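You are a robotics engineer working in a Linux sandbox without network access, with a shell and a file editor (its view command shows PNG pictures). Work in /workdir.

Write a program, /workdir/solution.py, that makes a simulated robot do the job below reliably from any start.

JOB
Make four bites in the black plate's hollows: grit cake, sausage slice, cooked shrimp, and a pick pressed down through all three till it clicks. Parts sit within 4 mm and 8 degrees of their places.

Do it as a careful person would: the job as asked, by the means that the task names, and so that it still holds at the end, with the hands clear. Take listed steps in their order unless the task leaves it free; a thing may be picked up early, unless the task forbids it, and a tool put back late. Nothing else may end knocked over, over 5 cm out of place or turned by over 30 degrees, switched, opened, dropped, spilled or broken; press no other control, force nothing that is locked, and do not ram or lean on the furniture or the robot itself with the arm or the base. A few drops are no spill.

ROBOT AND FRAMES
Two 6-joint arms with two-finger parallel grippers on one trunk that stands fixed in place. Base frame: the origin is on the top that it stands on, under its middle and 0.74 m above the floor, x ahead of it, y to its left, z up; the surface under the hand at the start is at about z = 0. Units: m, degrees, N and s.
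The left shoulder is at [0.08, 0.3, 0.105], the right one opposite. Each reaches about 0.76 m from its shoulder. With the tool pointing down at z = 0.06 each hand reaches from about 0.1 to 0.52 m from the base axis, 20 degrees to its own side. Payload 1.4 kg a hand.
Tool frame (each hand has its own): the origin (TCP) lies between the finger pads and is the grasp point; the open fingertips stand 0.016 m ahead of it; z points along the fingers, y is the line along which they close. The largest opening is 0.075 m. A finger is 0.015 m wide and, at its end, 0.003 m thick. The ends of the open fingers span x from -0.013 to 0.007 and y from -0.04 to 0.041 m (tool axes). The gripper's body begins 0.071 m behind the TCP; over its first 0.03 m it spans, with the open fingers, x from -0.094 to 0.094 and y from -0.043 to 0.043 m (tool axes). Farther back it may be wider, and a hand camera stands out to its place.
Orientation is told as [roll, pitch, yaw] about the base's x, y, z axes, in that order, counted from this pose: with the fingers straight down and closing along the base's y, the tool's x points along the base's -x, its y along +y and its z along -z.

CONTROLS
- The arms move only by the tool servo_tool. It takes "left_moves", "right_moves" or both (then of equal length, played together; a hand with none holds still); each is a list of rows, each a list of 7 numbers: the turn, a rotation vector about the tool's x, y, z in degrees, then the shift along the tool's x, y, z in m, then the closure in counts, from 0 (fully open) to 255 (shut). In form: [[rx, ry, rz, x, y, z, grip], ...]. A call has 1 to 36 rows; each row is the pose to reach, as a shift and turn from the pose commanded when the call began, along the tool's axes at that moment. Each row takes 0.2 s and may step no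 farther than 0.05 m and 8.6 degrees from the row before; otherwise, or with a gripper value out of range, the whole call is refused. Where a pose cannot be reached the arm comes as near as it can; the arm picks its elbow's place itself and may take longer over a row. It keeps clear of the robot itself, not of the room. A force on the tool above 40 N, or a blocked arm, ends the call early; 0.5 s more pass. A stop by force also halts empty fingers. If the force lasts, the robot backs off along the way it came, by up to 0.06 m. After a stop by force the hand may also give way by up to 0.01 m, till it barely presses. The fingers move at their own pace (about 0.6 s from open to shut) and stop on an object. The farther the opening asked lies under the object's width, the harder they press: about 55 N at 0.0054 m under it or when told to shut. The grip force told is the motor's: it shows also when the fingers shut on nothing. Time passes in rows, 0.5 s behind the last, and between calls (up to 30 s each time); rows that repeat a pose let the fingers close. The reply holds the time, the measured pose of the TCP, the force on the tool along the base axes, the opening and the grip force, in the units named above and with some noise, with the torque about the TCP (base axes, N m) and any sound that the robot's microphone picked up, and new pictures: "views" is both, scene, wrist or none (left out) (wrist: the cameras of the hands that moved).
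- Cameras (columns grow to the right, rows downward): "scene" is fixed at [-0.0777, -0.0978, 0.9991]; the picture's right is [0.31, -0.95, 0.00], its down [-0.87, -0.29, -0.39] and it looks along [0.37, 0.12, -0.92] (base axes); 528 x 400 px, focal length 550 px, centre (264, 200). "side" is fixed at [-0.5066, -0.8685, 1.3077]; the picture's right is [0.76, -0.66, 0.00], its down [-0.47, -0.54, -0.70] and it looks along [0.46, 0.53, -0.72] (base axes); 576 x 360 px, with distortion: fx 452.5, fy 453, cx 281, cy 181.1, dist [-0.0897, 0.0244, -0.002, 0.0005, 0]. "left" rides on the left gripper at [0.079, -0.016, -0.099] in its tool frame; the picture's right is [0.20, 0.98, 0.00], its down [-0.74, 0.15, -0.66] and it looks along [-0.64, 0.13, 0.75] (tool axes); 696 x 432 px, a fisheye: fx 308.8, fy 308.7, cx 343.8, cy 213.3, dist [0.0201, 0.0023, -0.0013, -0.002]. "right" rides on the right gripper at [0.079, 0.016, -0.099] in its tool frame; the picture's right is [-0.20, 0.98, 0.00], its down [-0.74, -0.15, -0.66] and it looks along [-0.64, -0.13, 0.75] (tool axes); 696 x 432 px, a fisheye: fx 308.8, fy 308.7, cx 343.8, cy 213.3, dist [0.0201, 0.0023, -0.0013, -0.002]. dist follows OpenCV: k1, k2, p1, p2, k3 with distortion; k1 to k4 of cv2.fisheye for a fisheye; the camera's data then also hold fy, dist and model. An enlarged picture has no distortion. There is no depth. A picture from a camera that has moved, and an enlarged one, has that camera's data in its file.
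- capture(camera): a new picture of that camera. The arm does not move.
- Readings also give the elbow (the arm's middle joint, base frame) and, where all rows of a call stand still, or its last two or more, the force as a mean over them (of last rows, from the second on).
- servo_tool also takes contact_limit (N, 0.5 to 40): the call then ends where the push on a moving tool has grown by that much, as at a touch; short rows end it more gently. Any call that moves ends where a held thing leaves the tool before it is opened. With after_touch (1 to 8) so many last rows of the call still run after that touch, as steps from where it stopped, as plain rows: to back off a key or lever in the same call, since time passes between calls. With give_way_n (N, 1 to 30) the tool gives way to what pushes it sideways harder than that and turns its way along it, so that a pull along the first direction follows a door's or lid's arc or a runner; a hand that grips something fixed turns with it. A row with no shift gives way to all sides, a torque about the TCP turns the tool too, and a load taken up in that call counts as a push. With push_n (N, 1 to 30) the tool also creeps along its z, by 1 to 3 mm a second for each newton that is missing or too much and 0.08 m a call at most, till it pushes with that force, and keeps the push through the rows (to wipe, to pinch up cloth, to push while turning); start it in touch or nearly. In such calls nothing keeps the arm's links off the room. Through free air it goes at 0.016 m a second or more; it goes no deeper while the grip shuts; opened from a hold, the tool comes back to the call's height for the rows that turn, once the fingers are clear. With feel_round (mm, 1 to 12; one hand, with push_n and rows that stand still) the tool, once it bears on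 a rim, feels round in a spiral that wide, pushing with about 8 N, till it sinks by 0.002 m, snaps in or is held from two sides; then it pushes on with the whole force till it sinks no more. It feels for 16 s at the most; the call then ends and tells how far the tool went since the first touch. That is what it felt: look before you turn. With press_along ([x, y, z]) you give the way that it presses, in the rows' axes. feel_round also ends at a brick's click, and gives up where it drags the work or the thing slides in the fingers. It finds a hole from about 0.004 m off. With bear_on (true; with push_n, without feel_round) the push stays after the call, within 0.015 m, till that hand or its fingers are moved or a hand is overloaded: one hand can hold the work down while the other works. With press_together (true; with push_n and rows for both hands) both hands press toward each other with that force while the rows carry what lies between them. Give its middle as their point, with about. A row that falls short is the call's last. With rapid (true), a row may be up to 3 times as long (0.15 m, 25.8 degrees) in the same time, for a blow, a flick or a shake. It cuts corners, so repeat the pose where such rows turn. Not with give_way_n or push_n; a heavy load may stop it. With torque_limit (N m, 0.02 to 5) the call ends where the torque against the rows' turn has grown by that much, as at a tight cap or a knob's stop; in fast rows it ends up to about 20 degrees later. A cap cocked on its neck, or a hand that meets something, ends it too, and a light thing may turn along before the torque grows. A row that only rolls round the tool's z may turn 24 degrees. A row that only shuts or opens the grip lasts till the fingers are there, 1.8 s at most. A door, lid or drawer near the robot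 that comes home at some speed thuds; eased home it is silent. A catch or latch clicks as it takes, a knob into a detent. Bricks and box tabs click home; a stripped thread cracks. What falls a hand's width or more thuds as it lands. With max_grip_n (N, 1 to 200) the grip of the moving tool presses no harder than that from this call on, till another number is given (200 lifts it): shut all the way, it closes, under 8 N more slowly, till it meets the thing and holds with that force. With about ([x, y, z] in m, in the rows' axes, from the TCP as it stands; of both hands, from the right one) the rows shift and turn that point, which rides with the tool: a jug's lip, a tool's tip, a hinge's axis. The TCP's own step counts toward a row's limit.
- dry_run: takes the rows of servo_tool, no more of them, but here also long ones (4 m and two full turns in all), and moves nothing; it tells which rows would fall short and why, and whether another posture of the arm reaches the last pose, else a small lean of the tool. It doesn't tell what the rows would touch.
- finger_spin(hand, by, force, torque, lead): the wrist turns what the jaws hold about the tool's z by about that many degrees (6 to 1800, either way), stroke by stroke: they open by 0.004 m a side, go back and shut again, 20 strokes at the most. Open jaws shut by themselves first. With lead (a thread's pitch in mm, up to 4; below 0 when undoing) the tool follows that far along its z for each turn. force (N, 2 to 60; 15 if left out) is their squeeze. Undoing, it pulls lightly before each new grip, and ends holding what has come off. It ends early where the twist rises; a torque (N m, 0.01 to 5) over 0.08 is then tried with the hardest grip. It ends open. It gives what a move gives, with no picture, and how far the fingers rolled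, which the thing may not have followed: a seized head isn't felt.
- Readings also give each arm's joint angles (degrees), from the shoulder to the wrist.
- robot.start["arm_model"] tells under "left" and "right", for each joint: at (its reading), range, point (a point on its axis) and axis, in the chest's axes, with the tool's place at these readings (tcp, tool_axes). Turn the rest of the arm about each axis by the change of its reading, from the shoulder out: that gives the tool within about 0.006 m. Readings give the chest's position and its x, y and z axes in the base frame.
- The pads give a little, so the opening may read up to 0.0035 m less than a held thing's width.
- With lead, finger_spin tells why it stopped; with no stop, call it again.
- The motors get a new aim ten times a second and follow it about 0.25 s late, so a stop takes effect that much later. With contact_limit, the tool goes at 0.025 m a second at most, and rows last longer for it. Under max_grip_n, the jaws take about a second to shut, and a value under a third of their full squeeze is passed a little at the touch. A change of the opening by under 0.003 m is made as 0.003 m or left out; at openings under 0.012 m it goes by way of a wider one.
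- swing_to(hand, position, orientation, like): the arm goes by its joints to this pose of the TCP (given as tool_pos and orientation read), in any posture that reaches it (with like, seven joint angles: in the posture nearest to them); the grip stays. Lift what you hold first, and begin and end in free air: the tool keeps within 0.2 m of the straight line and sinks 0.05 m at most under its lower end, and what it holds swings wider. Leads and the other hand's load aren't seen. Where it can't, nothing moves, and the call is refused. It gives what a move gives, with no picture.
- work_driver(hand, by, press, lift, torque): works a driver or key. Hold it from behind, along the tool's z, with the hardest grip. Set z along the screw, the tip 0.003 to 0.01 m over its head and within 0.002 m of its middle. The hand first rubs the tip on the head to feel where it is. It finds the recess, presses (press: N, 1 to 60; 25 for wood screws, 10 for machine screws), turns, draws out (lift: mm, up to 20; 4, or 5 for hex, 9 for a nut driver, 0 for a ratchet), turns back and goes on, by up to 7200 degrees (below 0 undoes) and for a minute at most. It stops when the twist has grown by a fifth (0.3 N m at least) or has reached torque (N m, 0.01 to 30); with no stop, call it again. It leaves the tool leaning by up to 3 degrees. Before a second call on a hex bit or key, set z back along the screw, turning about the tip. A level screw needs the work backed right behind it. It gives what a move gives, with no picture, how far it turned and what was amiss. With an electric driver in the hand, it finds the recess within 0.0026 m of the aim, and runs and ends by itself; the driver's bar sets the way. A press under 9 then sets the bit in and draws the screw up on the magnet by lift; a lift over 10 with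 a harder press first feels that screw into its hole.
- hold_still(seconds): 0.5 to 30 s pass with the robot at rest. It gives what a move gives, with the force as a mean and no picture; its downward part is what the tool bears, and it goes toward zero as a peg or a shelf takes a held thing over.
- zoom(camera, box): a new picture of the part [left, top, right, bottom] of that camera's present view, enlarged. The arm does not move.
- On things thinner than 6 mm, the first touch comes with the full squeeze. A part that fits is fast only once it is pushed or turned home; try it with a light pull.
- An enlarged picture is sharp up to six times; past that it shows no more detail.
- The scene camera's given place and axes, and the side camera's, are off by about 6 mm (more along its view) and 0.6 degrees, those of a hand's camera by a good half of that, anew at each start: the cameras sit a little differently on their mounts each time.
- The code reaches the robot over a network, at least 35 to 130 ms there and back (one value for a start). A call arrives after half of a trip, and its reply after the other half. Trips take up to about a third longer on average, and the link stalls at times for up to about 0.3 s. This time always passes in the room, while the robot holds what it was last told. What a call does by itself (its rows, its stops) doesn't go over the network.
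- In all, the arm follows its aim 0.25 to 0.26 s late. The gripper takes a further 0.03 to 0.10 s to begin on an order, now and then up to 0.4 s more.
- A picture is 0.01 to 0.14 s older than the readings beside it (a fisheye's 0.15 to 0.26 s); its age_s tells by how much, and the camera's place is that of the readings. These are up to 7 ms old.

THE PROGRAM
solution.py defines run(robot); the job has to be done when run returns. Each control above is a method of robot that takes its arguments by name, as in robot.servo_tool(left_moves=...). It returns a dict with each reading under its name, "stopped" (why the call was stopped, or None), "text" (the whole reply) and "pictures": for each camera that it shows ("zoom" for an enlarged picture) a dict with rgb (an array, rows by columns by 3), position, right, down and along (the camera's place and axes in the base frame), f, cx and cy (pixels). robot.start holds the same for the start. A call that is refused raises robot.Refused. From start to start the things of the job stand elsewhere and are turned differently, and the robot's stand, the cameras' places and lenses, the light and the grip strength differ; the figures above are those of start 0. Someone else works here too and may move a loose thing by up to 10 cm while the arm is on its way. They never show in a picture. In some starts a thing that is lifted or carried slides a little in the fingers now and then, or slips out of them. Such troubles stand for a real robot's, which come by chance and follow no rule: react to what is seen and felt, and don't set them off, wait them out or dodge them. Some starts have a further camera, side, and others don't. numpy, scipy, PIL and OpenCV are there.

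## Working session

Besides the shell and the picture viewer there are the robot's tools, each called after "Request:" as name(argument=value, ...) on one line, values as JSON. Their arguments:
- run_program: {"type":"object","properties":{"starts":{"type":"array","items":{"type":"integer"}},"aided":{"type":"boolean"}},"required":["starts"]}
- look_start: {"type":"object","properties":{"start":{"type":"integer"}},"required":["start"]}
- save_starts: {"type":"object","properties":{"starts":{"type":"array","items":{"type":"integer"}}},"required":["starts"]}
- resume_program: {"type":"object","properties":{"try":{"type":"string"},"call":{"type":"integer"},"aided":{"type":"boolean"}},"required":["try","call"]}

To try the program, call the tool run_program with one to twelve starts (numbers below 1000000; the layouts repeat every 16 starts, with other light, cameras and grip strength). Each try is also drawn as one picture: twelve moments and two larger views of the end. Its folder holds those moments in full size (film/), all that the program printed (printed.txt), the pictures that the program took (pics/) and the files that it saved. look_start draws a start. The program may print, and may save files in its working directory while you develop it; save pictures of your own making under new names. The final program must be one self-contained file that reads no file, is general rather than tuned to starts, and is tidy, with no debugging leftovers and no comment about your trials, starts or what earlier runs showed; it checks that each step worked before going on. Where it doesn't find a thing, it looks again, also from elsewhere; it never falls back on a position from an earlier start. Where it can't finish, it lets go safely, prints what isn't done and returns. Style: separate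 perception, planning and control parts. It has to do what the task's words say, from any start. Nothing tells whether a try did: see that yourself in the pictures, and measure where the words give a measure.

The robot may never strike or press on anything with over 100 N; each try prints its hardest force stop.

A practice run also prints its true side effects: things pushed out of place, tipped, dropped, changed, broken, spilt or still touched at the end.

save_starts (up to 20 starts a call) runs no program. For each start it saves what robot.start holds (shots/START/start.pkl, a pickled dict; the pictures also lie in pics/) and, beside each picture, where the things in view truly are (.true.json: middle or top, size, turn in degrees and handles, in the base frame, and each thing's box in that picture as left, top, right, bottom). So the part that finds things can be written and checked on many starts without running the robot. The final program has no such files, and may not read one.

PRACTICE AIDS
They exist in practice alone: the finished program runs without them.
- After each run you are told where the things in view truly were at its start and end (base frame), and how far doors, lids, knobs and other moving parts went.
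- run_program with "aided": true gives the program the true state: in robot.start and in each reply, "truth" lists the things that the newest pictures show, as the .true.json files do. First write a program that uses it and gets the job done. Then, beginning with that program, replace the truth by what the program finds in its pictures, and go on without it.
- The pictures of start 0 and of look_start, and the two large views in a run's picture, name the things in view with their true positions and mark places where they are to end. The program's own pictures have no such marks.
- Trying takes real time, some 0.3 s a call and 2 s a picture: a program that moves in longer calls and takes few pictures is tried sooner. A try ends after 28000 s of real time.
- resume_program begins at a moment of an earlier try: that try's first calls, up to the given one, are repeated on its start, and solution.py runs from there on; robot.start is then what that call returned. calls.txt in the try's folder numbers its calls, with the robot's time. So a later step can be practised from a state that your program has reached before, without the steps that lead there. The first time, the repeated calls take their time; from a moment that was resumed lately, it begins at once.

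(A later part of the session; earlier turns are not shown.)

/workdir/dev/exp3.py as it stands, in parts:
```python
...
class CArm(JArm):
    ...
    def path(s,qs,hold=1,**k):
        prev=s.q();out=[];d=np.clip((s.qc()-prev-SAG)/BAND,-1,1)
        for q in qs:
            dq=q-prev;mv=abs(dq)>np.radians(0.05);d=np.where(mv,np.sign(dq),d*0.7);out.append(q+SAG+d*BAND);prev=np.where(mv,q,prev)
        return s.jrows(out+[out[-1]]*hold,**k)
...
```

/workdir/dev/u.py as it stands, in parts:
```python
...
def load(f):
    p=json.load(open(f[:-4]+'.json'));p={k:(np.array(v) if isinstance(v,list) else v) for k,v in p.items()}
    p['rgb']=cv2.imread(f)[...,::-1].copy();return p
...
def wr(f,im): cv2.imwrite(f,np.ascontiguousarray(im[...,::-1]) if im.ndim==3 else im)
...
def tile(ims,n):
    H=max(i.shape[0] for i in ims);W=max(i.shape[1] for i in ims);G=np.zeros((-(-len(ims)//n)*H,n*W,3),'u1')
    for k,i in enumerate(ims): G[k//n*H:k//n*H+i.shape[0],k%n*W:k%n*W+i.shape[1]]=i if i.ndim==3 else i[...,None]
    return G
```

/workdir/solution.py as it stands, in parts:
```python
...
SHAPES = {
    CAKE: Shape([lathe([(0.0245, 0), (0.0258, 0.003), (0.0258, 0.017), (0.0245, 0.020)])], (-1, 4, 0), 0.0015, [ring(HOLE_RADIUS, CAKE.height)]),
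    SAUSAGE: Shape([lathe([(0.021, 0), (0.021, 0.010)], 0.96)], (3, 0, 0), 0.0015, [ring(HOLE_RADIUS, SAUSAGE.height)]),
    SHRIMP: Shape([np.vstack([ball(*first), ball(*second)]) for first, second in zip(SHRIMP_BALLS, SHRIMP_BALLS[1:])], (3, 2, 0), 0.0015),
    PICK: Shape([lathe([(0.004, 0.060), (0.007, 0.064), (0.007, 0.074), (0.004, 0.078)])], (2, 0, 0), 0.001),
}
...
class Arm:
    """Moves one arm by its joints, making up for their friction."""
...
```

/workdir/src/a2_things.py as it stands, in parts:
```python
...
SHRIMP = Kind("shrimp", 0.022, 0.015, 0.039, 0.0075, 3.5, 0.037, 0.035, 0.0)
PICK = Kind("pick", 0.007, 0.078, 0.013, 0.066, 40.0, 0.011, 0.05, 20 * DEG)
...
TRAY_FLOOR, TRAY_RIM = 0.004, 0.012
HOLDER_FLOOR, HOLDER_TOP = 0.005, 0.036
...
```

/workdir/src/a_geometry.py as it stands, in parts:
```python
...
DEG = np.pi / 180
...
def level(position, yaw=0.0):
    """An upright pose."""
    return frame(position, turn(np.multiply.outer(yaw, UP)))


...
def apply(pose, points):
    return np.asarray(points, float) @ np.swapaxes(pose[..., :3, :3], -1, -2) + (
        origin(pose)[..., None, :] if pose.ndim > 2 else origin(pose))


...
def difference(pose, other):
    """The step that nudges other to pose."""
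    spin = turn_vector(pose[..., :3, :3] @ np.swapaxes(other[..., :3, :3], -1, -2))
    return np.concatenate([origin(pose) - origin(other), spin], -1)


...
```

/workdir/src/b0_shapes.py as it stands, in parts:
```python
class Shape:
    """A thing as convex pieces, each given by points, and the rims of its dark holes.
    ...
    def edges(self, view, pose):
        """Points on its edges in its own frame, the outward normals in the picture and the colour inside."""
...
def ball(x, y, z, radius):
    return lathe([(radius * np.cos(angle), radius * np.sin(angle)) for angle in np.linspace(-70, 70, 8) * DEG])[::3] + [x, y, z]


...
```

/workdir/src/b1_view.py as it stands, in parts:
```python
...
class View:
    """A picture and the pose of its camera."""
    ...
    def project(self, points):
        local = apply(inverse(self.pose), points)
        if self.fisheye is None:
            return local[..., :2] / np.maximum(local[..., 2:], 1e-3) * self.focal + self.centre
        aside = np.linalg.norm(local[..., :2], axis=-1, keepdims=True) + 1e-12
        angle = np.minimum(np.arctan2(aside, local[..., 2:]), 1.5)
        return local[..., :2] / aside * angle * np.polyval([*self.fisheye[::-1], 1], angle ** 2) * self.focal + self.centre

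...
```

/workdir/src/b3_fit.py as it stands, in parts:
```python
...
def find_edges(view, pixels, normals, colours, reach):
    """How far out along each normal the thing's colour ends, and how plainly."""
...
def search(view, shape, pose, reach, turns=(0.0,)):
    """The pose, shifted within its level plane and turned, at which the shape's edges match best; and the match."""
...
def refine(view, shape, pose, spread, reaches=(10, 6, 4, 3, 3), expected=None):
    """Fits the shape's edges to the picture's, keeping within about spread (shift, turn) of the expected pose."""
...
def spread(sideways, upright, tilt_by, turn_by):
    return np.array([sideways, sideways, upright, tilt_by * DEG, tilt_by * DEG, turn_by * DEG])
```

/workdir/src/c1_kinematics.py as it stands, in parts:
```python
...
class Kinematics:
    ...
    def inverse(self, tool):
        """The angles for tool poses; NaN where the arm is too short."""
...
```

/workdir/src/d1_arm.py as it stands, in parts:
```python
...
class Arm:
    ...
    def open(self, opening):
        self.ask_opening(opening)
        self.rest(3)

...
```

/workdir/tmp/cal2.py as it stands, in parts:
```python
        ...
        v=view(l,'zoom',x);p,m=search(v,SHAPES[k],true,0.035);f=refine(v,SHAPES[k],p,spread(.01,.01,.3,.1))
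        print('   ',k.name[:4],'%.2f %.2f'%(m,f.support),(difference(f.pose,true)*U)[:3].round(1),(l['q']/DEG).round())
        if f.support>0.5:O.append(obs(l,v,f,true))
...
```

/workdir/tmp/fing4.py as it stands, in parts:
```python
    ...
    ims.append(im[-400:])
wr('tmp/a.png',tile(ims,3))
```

```bash
cd /workdir && cat src/c2_room.py src/d1_arm.py dev/lib.py dev/log.py dev/u.py tmp/cal5.py tmp/run.py
```

```text
Prism = namedtuple("Prism", "pose half corner")

# Balls that stand in for the hand: x, y, z in tool axes, radius, wanted clearance. A finger's y counts from its pad.
FINGER_BALLS = np.array([
    [0.004, 0.002, 0.014, 0.002, 0.002], [-0.005, 0.002, 0.014, 0.002, 0.002], [0.003, 0.004, 0.003, 0.004, 0.008],
    [-0.016, 0.004, 0.002, 0.004, 0.008], [0.0, 0.006, -0.018, 0.007, 0.015], [-0.03, 0.006, -0.02, 0.007, 0.015],
    [-0.005, 0.012, -0.04, 0.012, 0.02], [-0.028, 0.011, -0.04, 0.011, 0.02], [-0.05, 0.01, -0.04, 0.011, 0.02],
    [-0.01, 0.026, -0.065, 0.018, 0.025], [-0.044, 0.026, -0.065, 0.018, 0.025], [-0.078, 0.026, -0.065, 0.018, 0.025],
    [-0.078, 0.004, -0.064, 0.016, 0.025]])
BODY_BALLS = np.array([
    [-0.044, 0, -0.09, 0.048, 0.025], [-0.044, 0, -0.14, 0.035, 0.025], [-0.044, 0, -0.18, 0.04, 0.025],
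    [0.015, 0, -0.115, 0.015, 0.025], [0.05, 0, -0.11, 0.018, 0.025], [0.088, 0.014, -0.108, 0.02, 0.025],
    [0.088, -0.014, -0.108, 0.02, 0.025]])
CLUTTER_HEIGHT = 0.12
LEAST_ROOM = 0.2
JOINT_MARGIN = 3 * DEG


def block(pose, length, width, height, corner=0.0):
    """A box with rounded upright edges that stands on pose."""
    return Prism(pose @ frame([0, 0, height / 2]), np.array([length, width, height]) / 2, corner)


def post(pose, radius, height):
    return block(pose, 2 * radius, 2 * radius, height, radius)


def upright_distance(flat, upright):
    return np.hypot(np.maximum(flat, 0), np.maximum(upright, 0)) + np.minimum(np.maximum(flat, upright), 0)


def robot_prisms(bases, own):
    """The mast, both arms' feet and the other arm as it is parked."""
    prisms = [post(frame(), 0.055, 0.05), post(frame(), 0.04, 0.11), post(frame(axes=turn([0, -15 * DEG, 0])), 0.03, 0.8)]
    for base in bases:
        prisms += [block(frame(base), 0.072, 0.2, 0.006), post(frame(base), 0.04, 0.06),
                   post(frame(base + 0.05 * UP), 0.055, 0.1)]
        if base is not own:
            prisms.append(post(frame(base + 0.15 * UP), 0.11, 0.3))
    return prisms


class Space:
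    """What one arm must keep clear of."""

    def __init__(self, kinematics, prisms, clutter=None):
        self.kinematics, self.clutter = kinematics, clutter
        self.into = inverse(np.array([prism.pose for prism in prisms]))
        self.half = np.array([prism.half for prism in prisms])
        self.corner = np.array([prism.corner for prism in prisms])

    def balls(self, angles, opening, load):
        """Centres for each posture, radii and wanted clearances; then shoulder and elbow."""
        tool, joints, outward = self.kinematics.chain(self.kinematics.true(angles))
        finger = FINGER_BALLS + [0, opening / 2, 0, 0, 0]
        hand = np.vstack([finger, finger * [1, -1, 1, 1, 1], BODY_BALLS, *load])
        _, elbow, fore, wrist = joints
        arm = np.stack([wrist + 0.062 * outward, fore, *np.linspace(fore, elbow, 5)[1:]], -2)
        sizes = np.vstack([hand[:, 3:], np.tile([0.043, 0.025], (arm.shape[-2], 1))])
        centres = apply(self.kinematics.stand, np.concatenate([apply(tool, hand[:, :3]), arm], -2))
        return centres, sizes[:, 0], sizes[:, 1], apply(self.kinematics.stand, joints[:2])

    def distance(self, points):
        """From points to the table top or the nearest prism."""
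        nearest = points[..., 2]
        for into, half, corner in zip(self.into, self.half, self.corner):
            beyond = abs(apply(into, points)) - half
            flat = upright_distance(beyond[..., 0] + corner, beyond[..., 1] + corner) - corner
            nearest = np.minimum(nearest, upright_distance(flat, beyond[..., 2]))
        return nearest

    def rate(self, angles, opening, load=()):
        """For each posture the room at its tightest spot (1 is ample) and a cost for being near things."""
        room, cost = np.full(len(angles), -1.0), np.full(len(angles), np.inf)
        within = self.kinematics.margin(angles) > JOINT_MARGIN
        if within.any():
            centres, radii, wanted, (shoulder, elbow) = self.balls(angles[within], opening, load)
            distance = self.distance(centres)
            upper, from_shoulder = (elbow - shoulder)[:, None], centres[:, :-4] - shoulder[:, None]
            share = np.clip(np.sum(from_shoulder * upper, -1) / np.sum(upper ** 2, -1), 0, 1)
            to_upper_arm = np.linalg.norm(from_shoulder - share[..., None] * upper, axis=-1) - 0.04
            distance[:, :-4] = np.minimum(distance[:, :-4], to_upper_arm)
            room[within] = ((distance - radii) / wanted).min(-1)
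            cost[within] = 4 * np.clip(1 - room[within], 0, None) ** 2
            if self.clutter is not None:
                free = upright_distance(self.clutter.distance(centres), centres[..., 2] - CLUTTER_HEIGHT) - radii
                cost[within] += np.clip(1 - free.min(-1) / 0.025, 0, None) ** 2
        return room, cost


def parked(kinematics, azimuth=100 * DEG):
    """The arm folded up high and turned to its own side."""
    return np.array([azimuth * np.sign(kinematics.base[1]), -20 * DEG, 90 * DEG, 70 * DEG, 0, 0])


def raised(kinematics, angles, height):
    """A posture with the tool higher up, leaning outward as far as the joints ask."""
    tool = kinematics.tool(angles)
    _, across = kinematics.bearings(angles[0])
    steps = np.array([np.r_[height * UP, -lean * DEG * across] for lean in range(0, 60, 5)])
    postures = kinematics.solve(nudged(tool, steps))
    return postures[kinematics.margin(postures) > 2 * JOINT_MARGIN][:1]


def plan_route(space, start, goal, opening, load=()):
    """Postures that lead from start to goal by straight lines in the joints, or None."""
    kinematics = space.kinematics
    ends = np.array([start, goal])
    postures = [ends] + [raised(kinematics, end, height) for end in ends for height in (0.035, 0.07, 0.13)]
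    postures += [[[azimuth, -15 * DEG, elbow * DEG, 70 * DEG, 0, roll]] for elbow in (85, 105)
                 for azimuth, roll in (*ends[:, [0, 5]], ends[:, [0, 5]].mean(0))]
    postures = np.vstack(postures)
    least = min(LEAST_ROOM, space.rate(ends, opening, load)[0].clip(-0.9).min() - 0.05)
    costs = np.zeros((len(postures),) * 2)
    for first, second in itertools.combinations(range(len(postures)), 2):
        span = np.linalg.norm((postures[second] - postures[first]) * [1, 1, 1, 0.6, 0.5, 0.4])
        line = np.linspace(postures[first], postures[second], 4 + int(span / 0.06))[1:-1]
        room, cost = space.rate(line, opening, load)
        if room.min() > least:
            costs[first, second] = 0.1 + span + cost.max() + cost.mean()
        if second == 1 and room.min() > 1 and cost.max() == 0:
            return ends
    _, before = dijkstra(costs, directed=False, indices=1, return_predecessors=True)
    if before[0] < 0:
        return None
    route = [0]
    while route[-1] != 1:
        route.append(before[route[-1]])
    return postures[route]


# ========================================================================================= control

FULL_OPENING = 0.075
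FINGERS_DOWN = np.diag([-1.0, 1.0, -1.0])
BACKLASH = np.array([0.16, 0.04, 0.01, 0.03, 0.07, 0.04]) * DEG
FRICTION_LAG = np.array([0.24, 0.53, 0.55, 0.55, 0.48, 0.38]) * DEG + BACKLASH
STIFFNESS = np.array([80, 150, 70, 40, 20, 10])
RUN_UPS = np.array(list(itertools.product(*[[-1.9, -1.2, -0.7, 0.7, 1.2, 1.9]] * 5, [0.8]))) * DEG
ROW_SHIFT, ROW_TURN, MOST_ROWS = 0.04, 7 * DEG, 36


class Setback(Exception):
    """A step did not go as planned; a fresh look may mend it."""


class Arm:
    """Moves one arm by its joints, making up for their friction."""

    def __init__(self, robot, name):
        self.robot, self.name = robot, name
        self.kinematics = Kinematics(robot.start["arm_model"][name], robot.start["chest position"])
        self.way = np.zeros(6)
        self.note(robot.start)
        self.mount = inverse(self.kinematics.forward(self.angles)) @ camera_pose(robot.start["pictures"][name])
        self.aim = None
        self.closure = 0
        self.lag = np.array([-FRICTION_LAG, FRICTION_LAG])
        self.snapped = False

    def note(self, reply):
        axes = Rotation.from_euler("xyz", reply[f"{self.name}_orientation"], degrees=True).as_matrix() @ FINGERS_DOWN
        self.angles = self.kinematics.inverse(frame(reply[f"{self.name}_tool_pos"], axes)) - BACKLASH * self.way
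        self.opening = reply[f"{self.name}_opening"]
        self.squeeze = reply[f"{self.name}_grasp_force"]

    @property
    def tool(self):
        return self.kinematics.tool(self.angles)

    def take_aim(self):
        """Rows count from the commanded pose, which is unknown at the start and after a stop."""
        angles = np.clip(self.angles, self.kinematics.low + 2 * DEG, self.kinematics.high - 2 * DEG)
        pose = self.kinematics.forward(angles)
        orientation = Rotation.from_matrix(pose[:3, :3] @ FINGERS_DOWN).as_euler("xyz", degrees=True)
        try:
            self.note(self.robot.swing_to(hand=self.name, position=origin(pose).tolist(), orientation=orientation.tolist()))
        except self.robot.Refused:
            self.note(self.robot.hold_still(seconds=0.5))
        self.aim = angles

    def send(self, aims, **options):
        """One row for each posture, and more where the step is too long for one."""
        aims = np.clip([self.aim, *aims], self.kinematics.low + 1.5 * DEG, self.kinematics.high - 1.5 * DEG)
        counts = 1 + (self.effort(aims) / 1.15).astype(int)
        aims = np.vstack([np.linspace(first, second, count + 1)[1:] for first, second, count in zip(aims, aims[1:], counts)])
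        for first in range(0, len(aims), MOST_ROWS):
            batch = aims[first:first + MOST_ROWS]
            steps = inverse(self.kinematics.forward(self.aim)) @ self.kinematics.forward(batch)
            rows = [[*(turn_vector(step) / DEG).tolist(), *origin(step).tolist(), self.closure] for step in steps]
            try:
                reply = self.robot.servo_tool(**{f"{self.name}_moves": rows}, **options)
            except self.robot.Refused as refusal:
                self.aim = None
                raise Setback(f"the {self.name} arm's move was refused: {refusal}")
            self.note(reply)
            self.aim = batch[-1]
            self.snapped |= any(sound in str(reply.get("heard")) for sound in ("snap", "click"))
            if reply["stopped"] or "out of reach" in reply["text"]:
                self.aim = None
                raise Setback(f"the {self.name} arm stopped: {reply['stopped'] or 'out of reach'}")

    def effort(self, path):
        """How many rows each step of a path is worth."""
        poses = self.kinematics.forward(path)
        steps = difference(poses[1:], poses[:-1])
        return np.max([np.linalg.norm(steps[:, :3], axis=1) / ROW_SHIFT, np.linalg.norm(steps[:, 3:], axis=1) / ROW_TURN,
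                       abs(np.diff(path, axis=0)).max(1) / ROW_TURN], axis=0)

    def follow(self, path, still=0.12 * DEG):
        """Goes through postures; each joint that moves is led by its lag in that direction."""
        if self.aim is None:
            self.take_aim()
        aims, last = [self.aim], self.angles
        for angles in path:
            moving = (abs(angles - last) > still) | (np.sign(angles - last) == self.way)
            self.way, last = np.where(moving, np.sign(angles - last), self.way), np.where(moving, angles, last)
            aims.append(np.where(moving, angles + np.where(self.way > 0, self.lag[1], self.lag[0]), aims[-1]))
        self.send(aims[1:] + aims[-1:])

    def travel(self, route):
        """Along straight lines in the joints, gathering and losing speed gently."""
        fine = np.vstack([np.linspace(first, second, 40) for first, second in zip([self.angles, *route[1:-1]], route[1:])])
        marks = np.r_[0, np.cumsum(self.effort(fine) + 1e-9)]
        count = int(marks[-1]) + 3
        speeds = np.minimum(np.minimum(np.arange(1, count + 1), np.arange(count, 0, -1)), 3)
        stops = np.cumsum(speeds) / speeds.sum() * marks[-1]
        self.follow(np.column_stack([np.interp(stops, marks, column) for column in fine.T]))

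    def line(self, tool, step):
        """Postures on the straight way to a pose of the tool."""
        change = difference(tool, self.tool)
        count = 1 + int(max(np.linalg.norm(change[:3]) / step, np.linalg.norm(change[3:]) / (3 * DEG)))
        path = self.kinematics.solve(nudged(self.tool, np.outer(np.arange(1, count + 1) / count, change)))
        if self.kinematics.margin(path).min() < 0:
            raise Setback(f"the {self.name} arm cannot reach there")
        return path

    def slide(self, tool, step=0.012):
        self.follow(self.line(tool, step))

    def settle(self, tool, point=(0, 0, 0), sideways=0.0007, upright=0.0015, tries=5):
        """Brings a point of the tool to its place from above with all joints sliding, which repeats well."""
        goal, spot = self.line(tool, 1.0)[-1], frame(point)
        motion = difference(self.kinematics.tool(goal + 1e-5 * np.eye(6)) @ spot, tool @ spot).T / 1e-5
        moves = RUN_UPS @ motion[:3].T
        run_up = RUN_UPS[np.argmin(np.linalg.norm(moves[:, :2], axis=1) + 0.3 * abs(moves[:, 2] - 0.007))]
        weights = 1 / np.array([0.0003] * 3 + [0.3 * DEG] * 3)
        gain = np.linalg.pinv(np.vstack([motion * weights[:, None], np.eye(6) / (0.15 * DEG)]))[:, :6] * weights
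        sides = (run_up < 0).astype(int), np.arange(6)
        for _ in range(tries):
            lead_in = self.line(self.kinematics.tool(goal + run_up), 0.015)
            self.follow([*lead_in, *(goal + np.outer([1, 0.6, 0.3, 0.1, 0], run_up))])
            miss = difference(tool @ spot, self.tool @ spot)
            self.lag[sides] = np.clip(self.lag[sides] + 0.6 * gain @ miss, *np.sort(np.outer([0.2, 2], -np.sign(run_up) * FRICTION_LAG), axis=0))
            if np.linalg.norm(miss[:2]) < sideways and abs(miss[2]) < upright:
                break
        return miss

    def ask_opening(self, opening):
        self.closure = int(np.clip((FULL_OPENING - opening) / FULL_OPENING * 255, 0, 255))

    def rest(self, rows, **options):
        if self.aim is None:
            self.take_aim()
        self.send(np.tile(self.aim, (rows, 1)), **options)

    def open(self, opening):
        self.ask_opening(opening)
        self.rest(3)

    def shut(self, force):
        self.closure = 255
        self.rest(6, max_grip_n=force)
        for _ in range(3):
            if self.squeeze > 0.5 * force:
                break
            self.rest(3)
import sys,os; sys.path.insert(0,'/workdir/dev')
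import u,pickle,json,glob,time
from u import wr,tile,shot,truth
for f in ['a_geometry','a2_things','b1_view','b0_shapes']+sorted(os.path.basename(f)[:-3] for p in('b[2-9]*','c*','d*') for f in glob.glob(f'/workdir/src/{p}.py')):
    exec(compile(open(f'/workdir/src/{f}.py').read(),f,'exec'))
def kind_of(t): return {'grit cake':CAKE,'sausage slice':SAUSAGE,'cooked shrimp':SHRIMP,'bamboo pick':PICK}.get(t['name'])


# ---- dev
import pickle, time, os, traceback
np.set_printoptions(suppress=True, linewidth=200, precision=3)
LOG = []
class Spy:
    def __init__(s, robot):
        s.r = robot; s.start = robot.start; s.Refused = robot.Refused; s.clock = 0; s.truth = robot.start.get('truth'); s.n = 0; s.last = robot.start
    def __getattr__(s, name):
        f = getattr(s.r, name)
        def call(**k):
            r = f(**k); s.n += 1; s.clock = r.get('clock', s.clock); s.last = r
            if r.get('truth'): s.truth = r['truth']
            x = [x for x in r['text'].split('\n') if not x.startswith(('left_', 'right_', 'chest', 'clock', 'taken')) and 'joints allow' not in x and 'times;' not in x]
            if (x or r['stopped']) and name != 'dry_run': print('  !!', s.n, s.clock, name, x, r['stopped'])
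            return r
        return call
def save(): pickle.dump(LOG, open('log.pkl', 'wb'))
import sys; sys.path.insert(0,'/workdir/dev')
from exp_head import *
import json
def load(f):
    p=json.load(open(f[:-4]+'.json'));p={k:(np.array(v) if isinstance(v,list) else v) for k,v in p.items()}
    p['rgb']=cv2.imread(f)[...,::-1].copy();return p
def rect(pic,c,yaw,w,h,z,res):
    u,v=np.meshgrid(np.arange(-w/2,w/2,res),np.arange(h/2,-h/2,-res))
    a=np.radians(yaw);P=np.stack([c[0]+u*np.cos(a)-v*np.sin(a),c[1]+u*np.sin(a)+v*np.cos(a),z+0*u],-1)
    uv=project(pic,P.reshape(-1,3)).reshape(*u.shape,2).astype('f4')-0.5
    return cv2.remap(pic['rgb'],uv[...,0],uv[...,1],cv2.INTER_CUBIC)
def wr(f,im): cv2.imwrite(f,np.ascontiguousarray(im[...,::-1]) if im.ndim==3 else im)
J=[0,1,3,4,5,6]
class Kin:
    def __init__(s,start,h):
        m=start['arm_model'][h];s.q0=np.radians(m['at'])[J];s.pt=np.array(m['point'])[J]+[0,0,0.105];s.ax=np.array(m['axis'])[J];s.ax/=np.linalg.norm(s.ax,axis=1)[:,None]
        s.p0=np.array(m['tcp'])+[0,0,0.105];s.R0=Rot.from_matrix(np.array(m['tool_axes']).T).as_matrix()
    def fk(s,q):
        R=np.eye(3);t=np.zeros(3);Jm=np.zeros((6,6));A=[];P=[]
        for i in range(6):
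            A.append(R@s.ax[i]);P.append(R@s.pt[i]+t)
            Ri=Rot.from_rotvec(s.ax[i]*(q[i]-s.q0[i])).as_matrix()
            t=t+R@(s.pt[i]-Ri@s.pt[i]);R=R@Ri
        p=R@s.p0+t;A=np.array(A)
        return p,R@s.R0,np.vstack([np.cross(A,p-np.array(P)).T,A.T])
    def ik(s,p,R,q):
        q=q.copy()
        for _ in range(20):
            a,b,Jm=s.fk(q);e=np.r_[p-a,Rot.from_matrix(R@b.T).as_rotvec()]
            q+=np.linalg.solve(Jm,e)
            if abs(e).max()<1e-6:break
        return q
import glob
np.set_printoptions(suppress=True,linewidth=200,precision=3)
def truth(s):
    T={}
    for f in glob.glob(f'/workdir/shots/{s}/pics/*.true.json'):
        for t in json.load(open(f))['things']: T[(t['name'],tuple(t['centre']))]=t
    return list(T.values())
def shot(s): return pickle.load(open(f'/workdir/shots/{s}/start.pkl','rb'))
def tile(ims,n):
    H=max(i.shape[0] for i in ims);W=max(i.shape[1] for i in ims);G=np.zeros((-(-len(ims)//n)*H,n*W,3),'u1')
    for k,i in enumerate(ims): G[k//n*H:k//n*H+i.shape[0],k%n*W:k%n*W+i.shape[1]]=i if i.ndim==3 else i[...,None]
    return G
import sys; sys.path.insert(0,"/workdir/dev")
from lib import *
cv2.setNumThreads(1)
U=np.array([1e3,1e3,1e3,1/DEG,1/DEG,1/DEG]);N=int(sys.argv[1]);key=sys.argv[2];E=[];keep={}
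for f in sorted(glob.glob('runs/01[78]*/log.pkl')):
  L=pickle.load(open(f,'rb'));T=L[-1]['T']
  class R: start=L[0]['start']
  pl=[t for t in T if 'plate' in t['name']][0];plate=level([*pl['centre'][:2],0],pl['yaw']*DEG)
  for h in('left','right'):
    a=Arm(R,h);K=a.kinematics;Z=[l for l in L[2:-1] if l['h']==h];sn=lambda l,key='zoom':Snapshot(l[key],l['angles']-BACKLASH*l['way'],0.075)
    S=[sn(l,key) for l in Z if l['tag']=='plate'][:N];t0=time.time();M,sup=find_mount(S,a.mount)
    M,P,mis=calibrate(S,K,M,plate,0.0005);e=[]
    keep[f,h]=(K.offsets,K.stand,M)
    for l in Z:
        k=kind_of({'name':l['tag']})
        if k not in(CAKE,SAUSAGE):continue
        true=level([*l['p'][:2],0]);v=hand_view(sn(l),K,M);p,m=search(v,SHAPES[k],true,0.02);ft=refine(v,SHAPES[k],p,spread(.01,.01,.1,.1));f2=refine(v,SHAPES[k],p,spread(.01,.0001,.1,.1))
        if ft.support>0.5: e.append([k is CAKE,*(difference(ft.pose,true)*U)[:3],*(difference(f2.pose,true)*U)[:2]])
    E+=e;e=np.array(e);print(f[9:16],h[0],'%.2f %.1fs'%(sup,time.time()-t0),mis.round(1),e.mean(0)[1:].round(1),e.std(0)[1:].round(1))
E=np.array(E)
for k in(1,0): e=E[E[:,0]==k,1:];print(e.mean(0).round(2),e.std(0).round(2),abs(e).max(0).round(2))
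if N==12: pickle.dump(keep,open('tmp/calibs.pkl','wb'))
def gripR(yaw,lean): return turn([0,0,yaw*DEG])@turn([0,-lean*DEG,0])@FINGERS_DOWN
def run(robot):
    robot=Spy(robot);rng=np.random.default_rng(0)
    A={h:Arm(robot,h) for h in('left','right')};bases=[a.kinematics.base for a in A.values()]
    T=list({(t['name'],tuple(t['centre'])):t for t in robot.truth}.values())
    LOG.append(dict(tag='start',start=robot.start))
    for a in A.values():
        K=a.kinematics;up=a.angles.copy();up[1:4]=parked(K)[1:4]
        a.travel([a.angles,*raised(K,a.angles,0.07),up,parked(K)])
    pic=robot.capture(camera='scene')['pictures']['scene'];LOG.append(dict(tag='scene',pic=pic,truth=robot.truth));LOG[-1]['more']=[];LOG[-1]['fing']=[]
    for az in(150,40,100):
        for a in A.values(): a.travel([a.angles,parked(a.kinematics,az*DEG)])
        LOG[-1]['more'].append((az,[a.angles for a in A.values()],robot.capture(camera='scene')['pictures']['scene'],robot.capture(camera='side')['pictures']['side'] if 'side' in robot.start['pictures'] else None,{h:robot.capture(camera=h)['pictures'][h] for h in A}))
    for h,a in A.items():
        for op in(0.013,0.039,0.055,0.075):
            a.open(op);LOG[-1]['fing'].append((h,a.opening,a.angles,robot.capture(camera=h)['pictures'][h],robot.zoom(camera=h,box=[200,20,500,320])['pictures']['zoom']))
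    T=list({(t['name'],tuple(t['centre'])):t for t in T+robot.truth}.values())
    v=View(pic);top=TopView(v,0.0);card,cs=find_card(top);card=card if origin(card)[0]>0.3 else level([0.55,0.2,0]);print('card',origin(card),cs)
    pl=[t for t in T if 'plate' in t['name']][0];plate=level([*pl['centre'][:2],0],pl['yaw']*DEG)
    pr=[block(card@frame([0.01,0,0],turn([0,CARD_LEAN,0])),0.04,CARD_WIDTH+0.04,CARD_LENGTH),block(card@frame([WALL_BEHIND_CARD+0.5,0,0]),1,3,1)]
    pr+=[post(frame([*t['centre'][:2],0]),0.075 if 'pick' in t['name'] else 0.035,t['foot_top_z'][1]+0.02) for t in T]
    pr+=[block(card@frame([0,0.7,0]),0.45,0.45,0.1)]
    for h,a in A.items():
        K=a.kinematics;sp=Space(K,pr+robot_prisms(bases,K.base))
        jobs=[('plate',apply(plate,[rng.uniform(-.12,.12),0,0.012]),rng.uniform(0.07,0.16)) for _ in range(12)]
        parts=[t for t in T if 'plate' not in t['name'] and np.hypot(*(t['centre']-K.base)[:2])<0.5]
        parts.sort(key=lambda t:np.arctan2(*(t['centre']-K.base)[1::-1]))
        jobs+=[(t['name'],np.array([*t['centre'][:2],t['foot_top_z'][1]]),d) for t in parts for d in(0.075,0.055)]
        for k,(name,p,d) in enumerate(jobs):
            az=np.arctan2(*(p-K.base)[1::-1])/DEG
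            Rs=np.array([turn([0,0,az*DEG])@turn([0,-rng.uniform(-10,30)*DEG,0])@turn([rng.uniform(-1,1)*(20 if name=='plate' else 0)*DEG,0,0])@gripR(rng.uniform(-90,90),0) for _ in range(40)])
            Q=K.solve(frame(p-d*Rs[:,:,2],Rs));room,_=sp.rate(Q,0.075);ok=np.flatnonzero(room>0.99)
            if not len(ok): continue
            route=plan_route(sp,a.angles,Q[ok[0]],0.075)
            if route is None: continue
            try: a.travel(route)
            except Setback as e: print(e);continue
            rep=robot.last
            LOG.append(dict(tag=name,h=h,p=p,angles=a.angles,way=a.way.copy(),reply=rep,fish=robot.capture(camera=h)['pictures'][h],zoom=robot.zoom(camera=h,box=[200,20,500,320])['pictures']['zoom']))
            T=list({(t['name'],tuple(t['centre'])):t for t in T+robot.truth}.values())
        a.travel(plan_route(sp,a.angles,parked(K),0.075))
    LOG.append(dict(tag='truth',T=T));save();print(len(LOG),robot.clock)
```

View /workdir/start0/pics/000_scene.png

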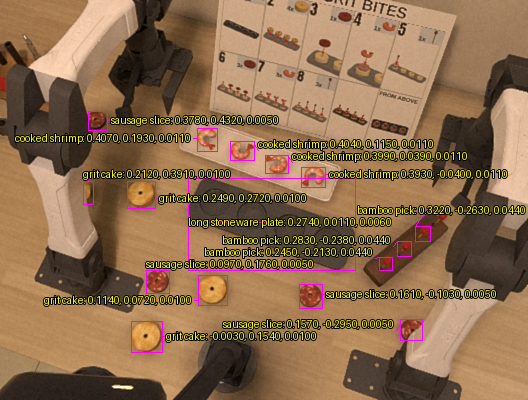

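```bash
cd /workdir && sed -i 's/    E+=e;e=np.array(e);print/    E+=e;e=np.array(e or [[0]*6]);print/' tmp/cal5.py && OMP_NUM_THREADS=1 python3 tmp/cal5.py 12 zoom 2>&1 | tail -20
```

```text
start0/ l 0.84 3.1s [1.2 1.1 0.8 0.7 0.6 0.6 0.6 1.9 1.  2.5 2.  2.1] [-0.8 -0.6  0.1 -0.8 -0.5] [0.5 0.4 0.4 0.5 0.5]
start0/ r 0.84 2.5s [2.2 1.6 1.3 1.3 2.1 1.3 2.1 1.4 0.6 1.  1.7 1.6] [-0.5  0.3 -0.9 -0.6 -0.4] [0.3 0.4 0.2 0.3 0.3]
start1/ l 0.83 3.1s [1.6 2.8 1.7 0.5 1.6 1.1 0.6 1.3 1.4 1.2 1.5 1. ] [-0.7  0.7 -0.1 -0.8  0.7] [0.6 0.8 0.3 0.6 0.9]
start1/ r 0.83 2.4s [1.6 1.1 1.5 1.3 0.5 0.5 2.6 1.1 1.1 1.9 1.4 2.5] [-0.8 -0.5 -0.1 -0.8 -0.5] [0.5 0.6 0.3 0.5 0.6]
start7/ l 0.85 2.8s [1.6 1.  0.9 1.8 1.1 0.9 0.4 0.8 1.3 1.9 1.3 1.3] [-0.7  0.1 -0.2 -0.8  0.1] [0.7 0.8 0.7 0.7 0.6]
start7/ r 0.84 2.5s [1.4 1.3 0.3 0.6 0.8 1.1 0.7 1.1 1.1 1.4 1.  0.9] [-0.3 -0.6 -0.3 -0.3 -0.7] [0.3 0.6 0.4 0.2 0.5]
start12 l 0.84 2.7s [1.5 1.6 2.4 3.6 1.2 0.9 2.2 1.1 1.7 0.8 1.  1.2] [-1.9  1.1 -0.3 -2.1  1.2] [1.3 0.6 0.7 1.3 0.6]
start12 r 0.85 2.3s [1.  1.7 0.8 1.7 0.9 0.6 0.4 0.9 1.  0.8 1.6 1.1] [-0.8  0.5 -0.6 -0.8  0.1] [0.6 0.6 0.3 0.6 0.3]
start15 l 0.84 2.7s [1.3 1.7 1.8 1.4 1.7 0.9 1.4 2.5 1.3 2.9 1.3 3.7] [0.4 0.8 0.  0.4 0.8] [0.5 0.7 0.4 0.5 0.7]
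start15 r 0.84 2.2s [0.9 1.5 0.9 1.  0.7 1.2 0.8 1.1 1.1 0.9 1.  1.2] [0. 0. 0. 0. 0.] [0. 0. 0. 0. 0.]
start2/ l 0.84 2.8s [1.7 1.5 1.5 0.8 2.2 1.4 2.6 1.2 2.7 1.8 1.5 1.3] [ 1.   0.5 -0.2  0.9  0.6] [1.1 0.7 0.4 1.2 0.7]
start2/ r 0.84 1.8s [1.  0.8 0.9 1.3 0.8 0.9 1.2 0.6 1. ] [-0.1  0.8  0.4  0.   0.9] [0.4 0.4 0.4 0.6 0.5]
start4/ l 0.84 2.4s [1.8 1.3 1.3 2.1 1.4 0.8 1.7 1.3 1.5 2.2 1.6 0.9] [-1.9 -0.   0.  -1.9  0. ] [0.6 1.3 0.3 0.5 1.2]
start4/ r 0.84 2.2s [1.9 0.6 2.6 1.7 0.7 0.6 2.2 0.7 1.2 1.1 1.7 1.4] [-0.7 -0.8 -0.3 -0.8 -1. ] [1.5 0.8 0.3 1.6 0.9]
[-0.63  0.29 -0.   -0.63  0.27] [1.22 1.   0.52 1.23 1.04] [3.14 2.13 1.63 3.59 2.24]
[-0.58  0.07 -0.32 -0.7   0.11] [1.05 0.87 0.43 1.12 0.91] [2.91 2.13 1.6  3.3  2.52]
```

```bash
cd /workdir && cat > tmp/views.py <<'E'
import sys; sys.path.insert(0,"/workdir/dev")
from lib import *
C=pickle.load(open('tmp/calibs.pkl','rb'));out=[]
for f in sorted(glob.glob('runs/01[78]*/log.pkl')):
  L=pickle.load(open(f,'rb'));T=L[-1]['T']
  class R: start=L[0]['start']
  for h in('left','right'):
    a=Arm(R,h);K=a.kinematics;K.offsets,K.stand,M=C[f,h]
    for l in L[2:-1]:
        if l['h']!=h or l['tag']=='plate':continue
        t=min([t for t in T if t['name']==l['tag']],key=lambda t:np.linalg.norm(np.array(t['centre'][:2])-l['p'][:2]))
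        tool=K.tool(l['angles']-BACKLASH*l['way'])
        out.append(dict(f=f[9:16],h=h,tag=l['tag'],t=t,zoom=l['zoom'],fish=l['fish'],tool=tool,cam=tool@M))
pickle.dump(out,open('tmp/views.pkl','wb'))
from collections import Counter
print(Counter(o['tag'] for o in out));print([o['t'] for o in out if 'shrimp' in o['tag']][0]);print([o['t'] for o in out if 'pick' in o['tag']][0])
E
python3 tmp/views.py
cat > tmp/sh1.py <<'E'
import sys; sys.path.insert(0,"/workdir/dev")
from lib import *
V=[o for o in pickle.load(open('tmp/views.pkl','rb')) if 'shrimp' in o['tag']][::4][:20]
ims=[]
for o in V:
    v=View(o['zoom'],o['cam'],True);t=o['t'];p=level([*t['centre'][:2],TRAY_FLOOR],t['yaw']*DEG)
    p,m=search(v,SHAPES[SHRIMP],p,0.01,np.arange(-12,13,6)*DEG);ft=refine(v,SHAPES[SHRIMP],p,spread(.01,.001,1,10))
    im=o['zoom']['rgb'].copy();c=v.project(apply(p,[[0,0,.007]]))[0].astype(int)
    pts=v.project(apply(ft.pose,SHAPES[SHRIMP].edges(v,ft.pose)[0]))
    im=cv2.resize(im,None,fx=1.5,fy=1.5)
    for q in pts: cv2.circle(im,(int(q[0]*1.5+.25),int(q[1]*1.5+.25)),1,(0,255,0),-1)
    im=cv2.getRectSubPix(im,(330,330),(c[0]*1.5,c[1]*1.5));cv2.putText(im,'%.2f %.2f'%(m,ft.support),(5,15),0,.5,(255,255,0));ims.append(im)
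wr('tmp/a.png',tile(ims,5))
E
python3 tmp/sh1.py
```

```text
Counter({'cooked shrimp': 70, 'grit cake': 62, 'sausage slice': 53, 'bamboo pick': 44})
{'name': 'cooked shrimp', 'centre': [0.393, -0.04, 0.011], 'size': [0.043, 0.047, 0.015], 'yaw': -163.0, 'tilt': 0, 'foot_top_z': [0.004, 0.019]}
{'name': 'bamboo pick', 'centre': [0.322, -0.263, 0.044], 'size': [0.014, 0.014, 0.078], 'yaw': -123.0, 'tilt': 3, 'foot_top_z': [0.005, 0.083]}
```

View /workdir/tmp/a.png

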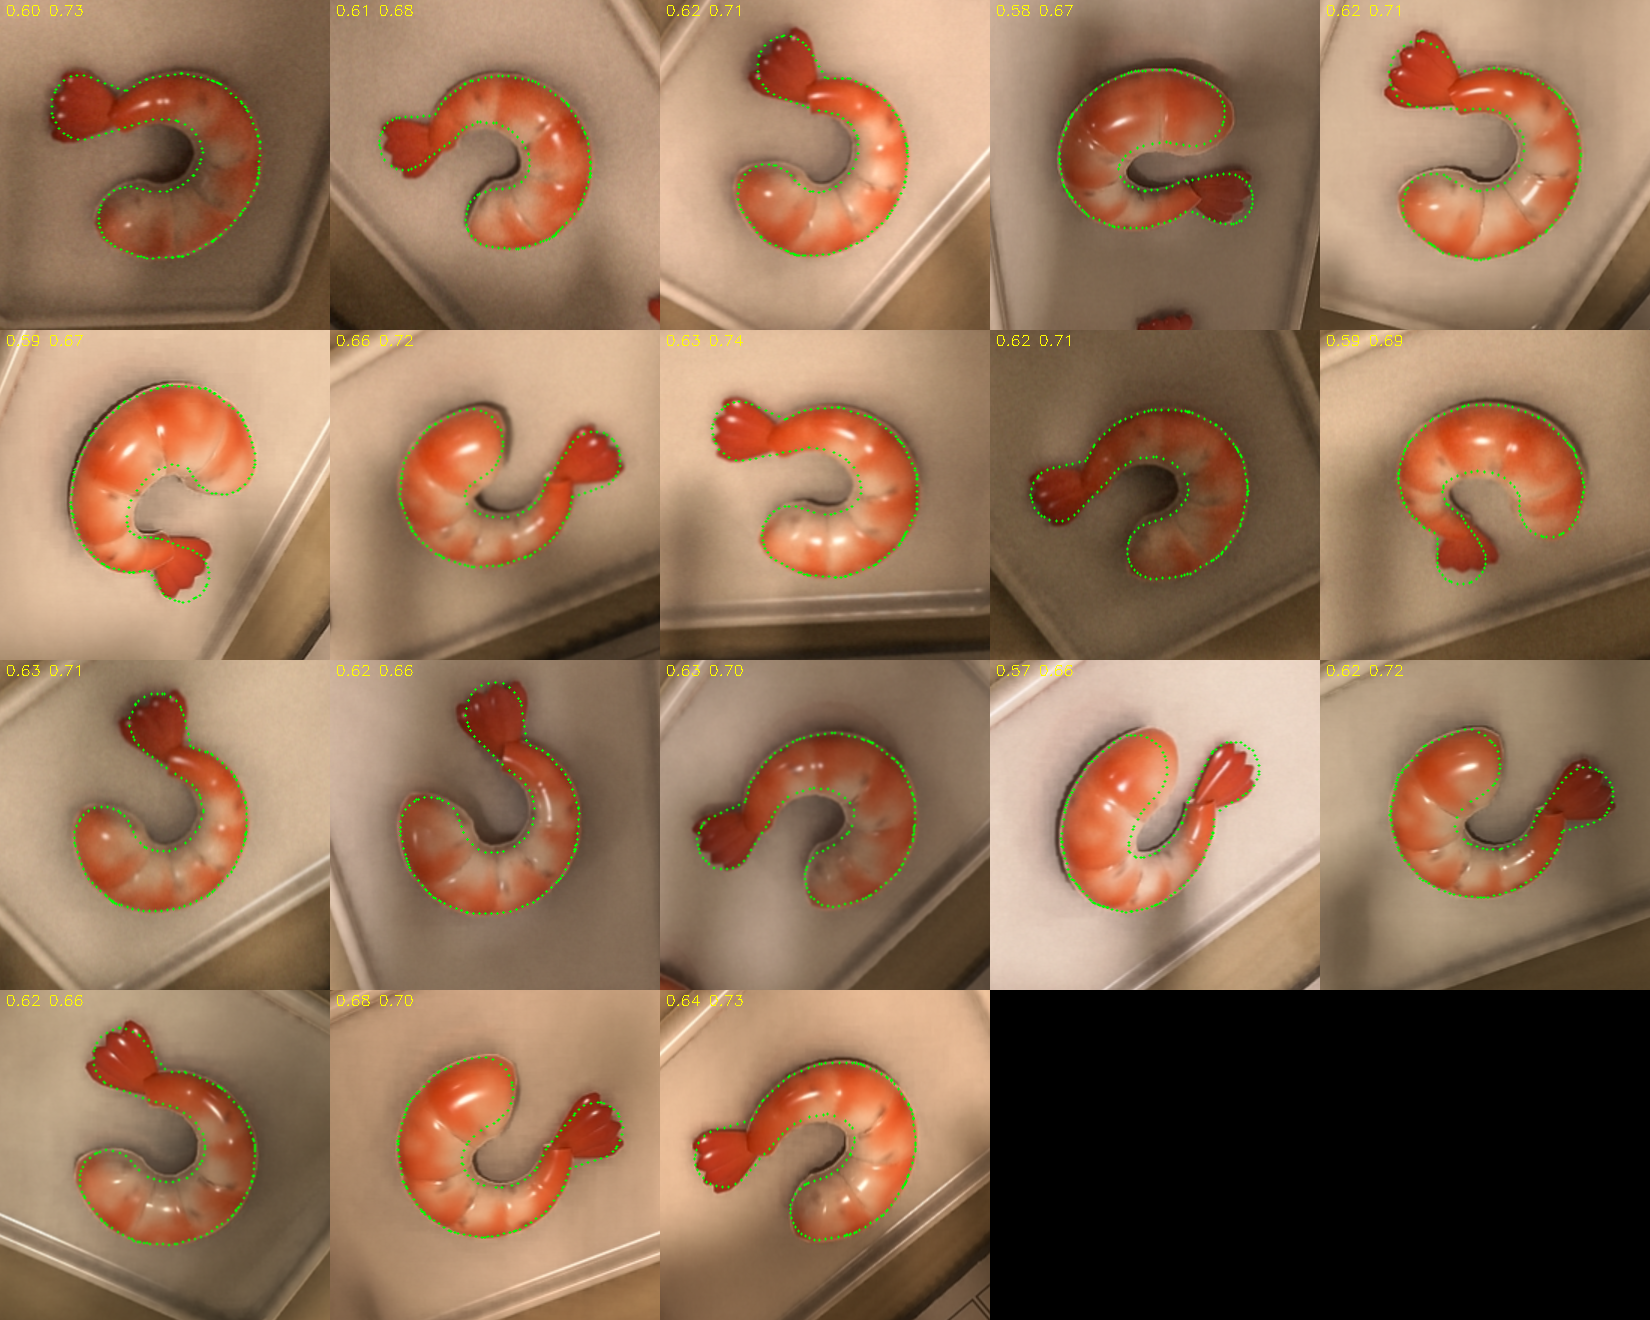

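```bash
cd /workdir && cat > tmp/sh2.py <<'E'
import sys; sys.path.insert(0,"/workdir/dev")
from lib import *
cv2.setNumThreads(1)
V=[o for o in pickle.load(open('tmp/views.pkl','rb')) if 'shrimp' in o['tag']]
for o in V:
    o['v']=View(o['zoom'],o['cam'],True);t=o['t'];o['true']=level([*t['centre'][:2],TRAY_FLOOR],t['yaw']*DEG)
    o['p']=search(o['v'],SHAPES[SHRIMP],o['true'],0.01,np.arange(-12,13,6)*DEG)[0]
N=12
def parts(x):
    t=np.linspace(0,1,N);a=(x[0]+(x[1]-x[0])*t)*DEG;R=np.interp(t,np.linspace(0,1,5),x[2:7]);r=np.interp(t,[0,.09,.27,.55,.82,1],x[7:13]);z=np.interp(t,[0,.5,1],x[13:16])
    B=np.column_stack([x[16]+R*np.cos(a),x[17]+R*np.sin(a),z,r])*1e-3
    F=x[18:].reshape(-1,3)*1e-3
    return B,F
def shape(x):
    B,F=parts(x)
    return Shape([np.vstack([ball(*a),ball(*b)]) for a,b in zip(B,B[1:])]+[F],(3,2,0),0.0015)
x=np.r_[45,295,[14.5]*5,6.6,7.3,7.4,6.3,4.6,3.2,7,6.3,4,0,0, 6.5,-15.5,4, 8,-11,4, 19,-9.5,4, 21.5,-14,4, 20,-19,4, 15.5,-23,4]
sig=np.r_[10,10,[2]*5,[1]*6,2,2,2,1,1,[3,3,3]*6];x0=x.copy()
def sd(pix,polys):
    best=np.full(len(pix),1e9)
    for P in polys:
        H=cv2.convexHull(np.float32(P),returnPoints=False)[:,0];H=P[H];s=np.roll(H,-1,0)-H;o=pix[:,None]-H
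        d=-(s[:,0]*o[...,1]-s[:,1]*o[...,0])/np.linalg.norm(s,axis=1)
        best=np.minimum(best,d.max(1))
    return best
for it in range(5):
    S=shape(x);D=[]
    for o in V:
        ft=refine(o['v'],S,o['p'],spread(.01,.0005,.5,10),expected=o['true']);o['p']=ft.pose;o['s']=ft.support
        if ft.support<0.5: continue
        pts,n,c=S.edges(o['v'],ft.pose);pix=o['v'].project(apply(ft.pose,pts));off,st=find_edges(o['v'],pix,n,c,8 if it<2 else 5)
        m=st>0.25;D.append((o,(pix+off[:,None]*n)[m]))
    def res(x):
        S=shape(x);return np.r_[np.concatenate([sd(e,[o['v'].project(apply(o['p'],P)) for P in S.pieces]) for o,e in D[it%2::2]]),(x-x0)/sig*3]
    r=least_squares(res,x,loss='soft_l1',f_scale=1,max_nfev=5,diff_step=None);x=r.x
    e=np.array([difference(inverse(o['true'])@o['p'],np.eye(4)) for o,_ in D])*[1e3,1e3,1e3,57,57,57]
    print(it,len(D),np.median(abs(r.fun)).round(2),np.mean([o['s'] for o in V]).round(2),e.mean(0).round(2),e.std(0).round(2),flush=True)
print(x.round(1).tolist());pickle.dump((x,parts(x),e.mean(0)),open('tmp/shr.pkl','wb'))
B,F=parts(x);P=np.vstack(shape(x).pieces);print(P.min(0),P.max(0))
E
OMP_NUM_THREADS=1 timeout 560 python3 tmp/sh2.py
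```

```text
0 70 0.59 0.72 [-0.59  1.41  0.27  0.26  0.06 -2.89] [1.76 0.98 0.27 0.22 0.1  1.78]
1 70 0.67 0.8 [-0.61  1.45  0.06  0.2   0.05 -2.56] [1.75 0.98 0.25 0.26 0.12 1.26]
2 70 0.55 0.81 [-0.6   1.46  0.09  0.13  0.06 -2.48] [1.75 0.97 0.23 0.22 0.14 0.88]
3 70 0.62 0.81 [-0.61  1.46 -0.01  0.09  0.03 -2.4 ] [1.75 0.97 0.22 0.24 0.13 0.69]
4 70 0.54 0.82 [-0.63  1.48  0.03  0.07  0.04 -2.42] [1.74 0.96 0.21 0.21 0.14 0.58]
[43.6, 301.1, 15.6, 13.1, 12.2, 12.8, 14.2, 7.3, 8.2, 8.9, 7.1, 5.0, 3.4, 7.4, 6.3, 3.4, -1.1, -0.7, 8.4, -18.0, 2.2, 9.9, -9.4, 2.1, 21.3, -8.8, 2.1, 22.0, -15.1, 2.7, 19.9, -19.5, 2.8, 14.9, -24.8, 2.0]
[-0.02  -0.025 -0.002] [0.022 0.021 0.015]
```

```bash
cd /workdir && cat > tmp/pk1.py <<'E'
import sys; sys.path.insert(0,"/workdir/dev")
from lib import *
V=[o for o in pickle.load(open('tmp/views.pkl','rb')) if 'pick' in o['tag']][::3][:15]
ims=[]
for o in V:
    v=View(o['zoom'],o['cam'],True);t=o['t'];p=level([*t['centre'][:2],HOLDER_FLOOR],t['yaw']*DEG)
    p,m=search(v,SHAPES[PICK],p,0.01);ft=refine(v,SHAPES[PICK],p,spread(.01,.001,.1,.1))
    im=o['zoom']['rgb'].copy();c=v.project(apply(p,[[0,0,.05]]))[0].astype(int)
    pts=v.project(apply(ft.pose,SHAPES[PICK].edges(v,ft.pose)[0]))
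    im=cv2.resize(im,None,fx=1.5,fy=1.5)
    for q in pts: cv2.circle(im,(int(q[0]*1.5+.25),int(q[1]*1.5+.25)),1,(0,255,0),-1)
    im=cv2.getRectSubPix(im,(360,400),(c[0]*1.5,c[1]*1.5));cv2.putText(im,'%.2f %.2f'%(m,ft.support),(5,15),0,.5,(255,255,0));ims.append(im)
wr('tmp/b.png',tile(ims,5))
E
python3 tmp/pk1.py
```

```text
(no output)
```

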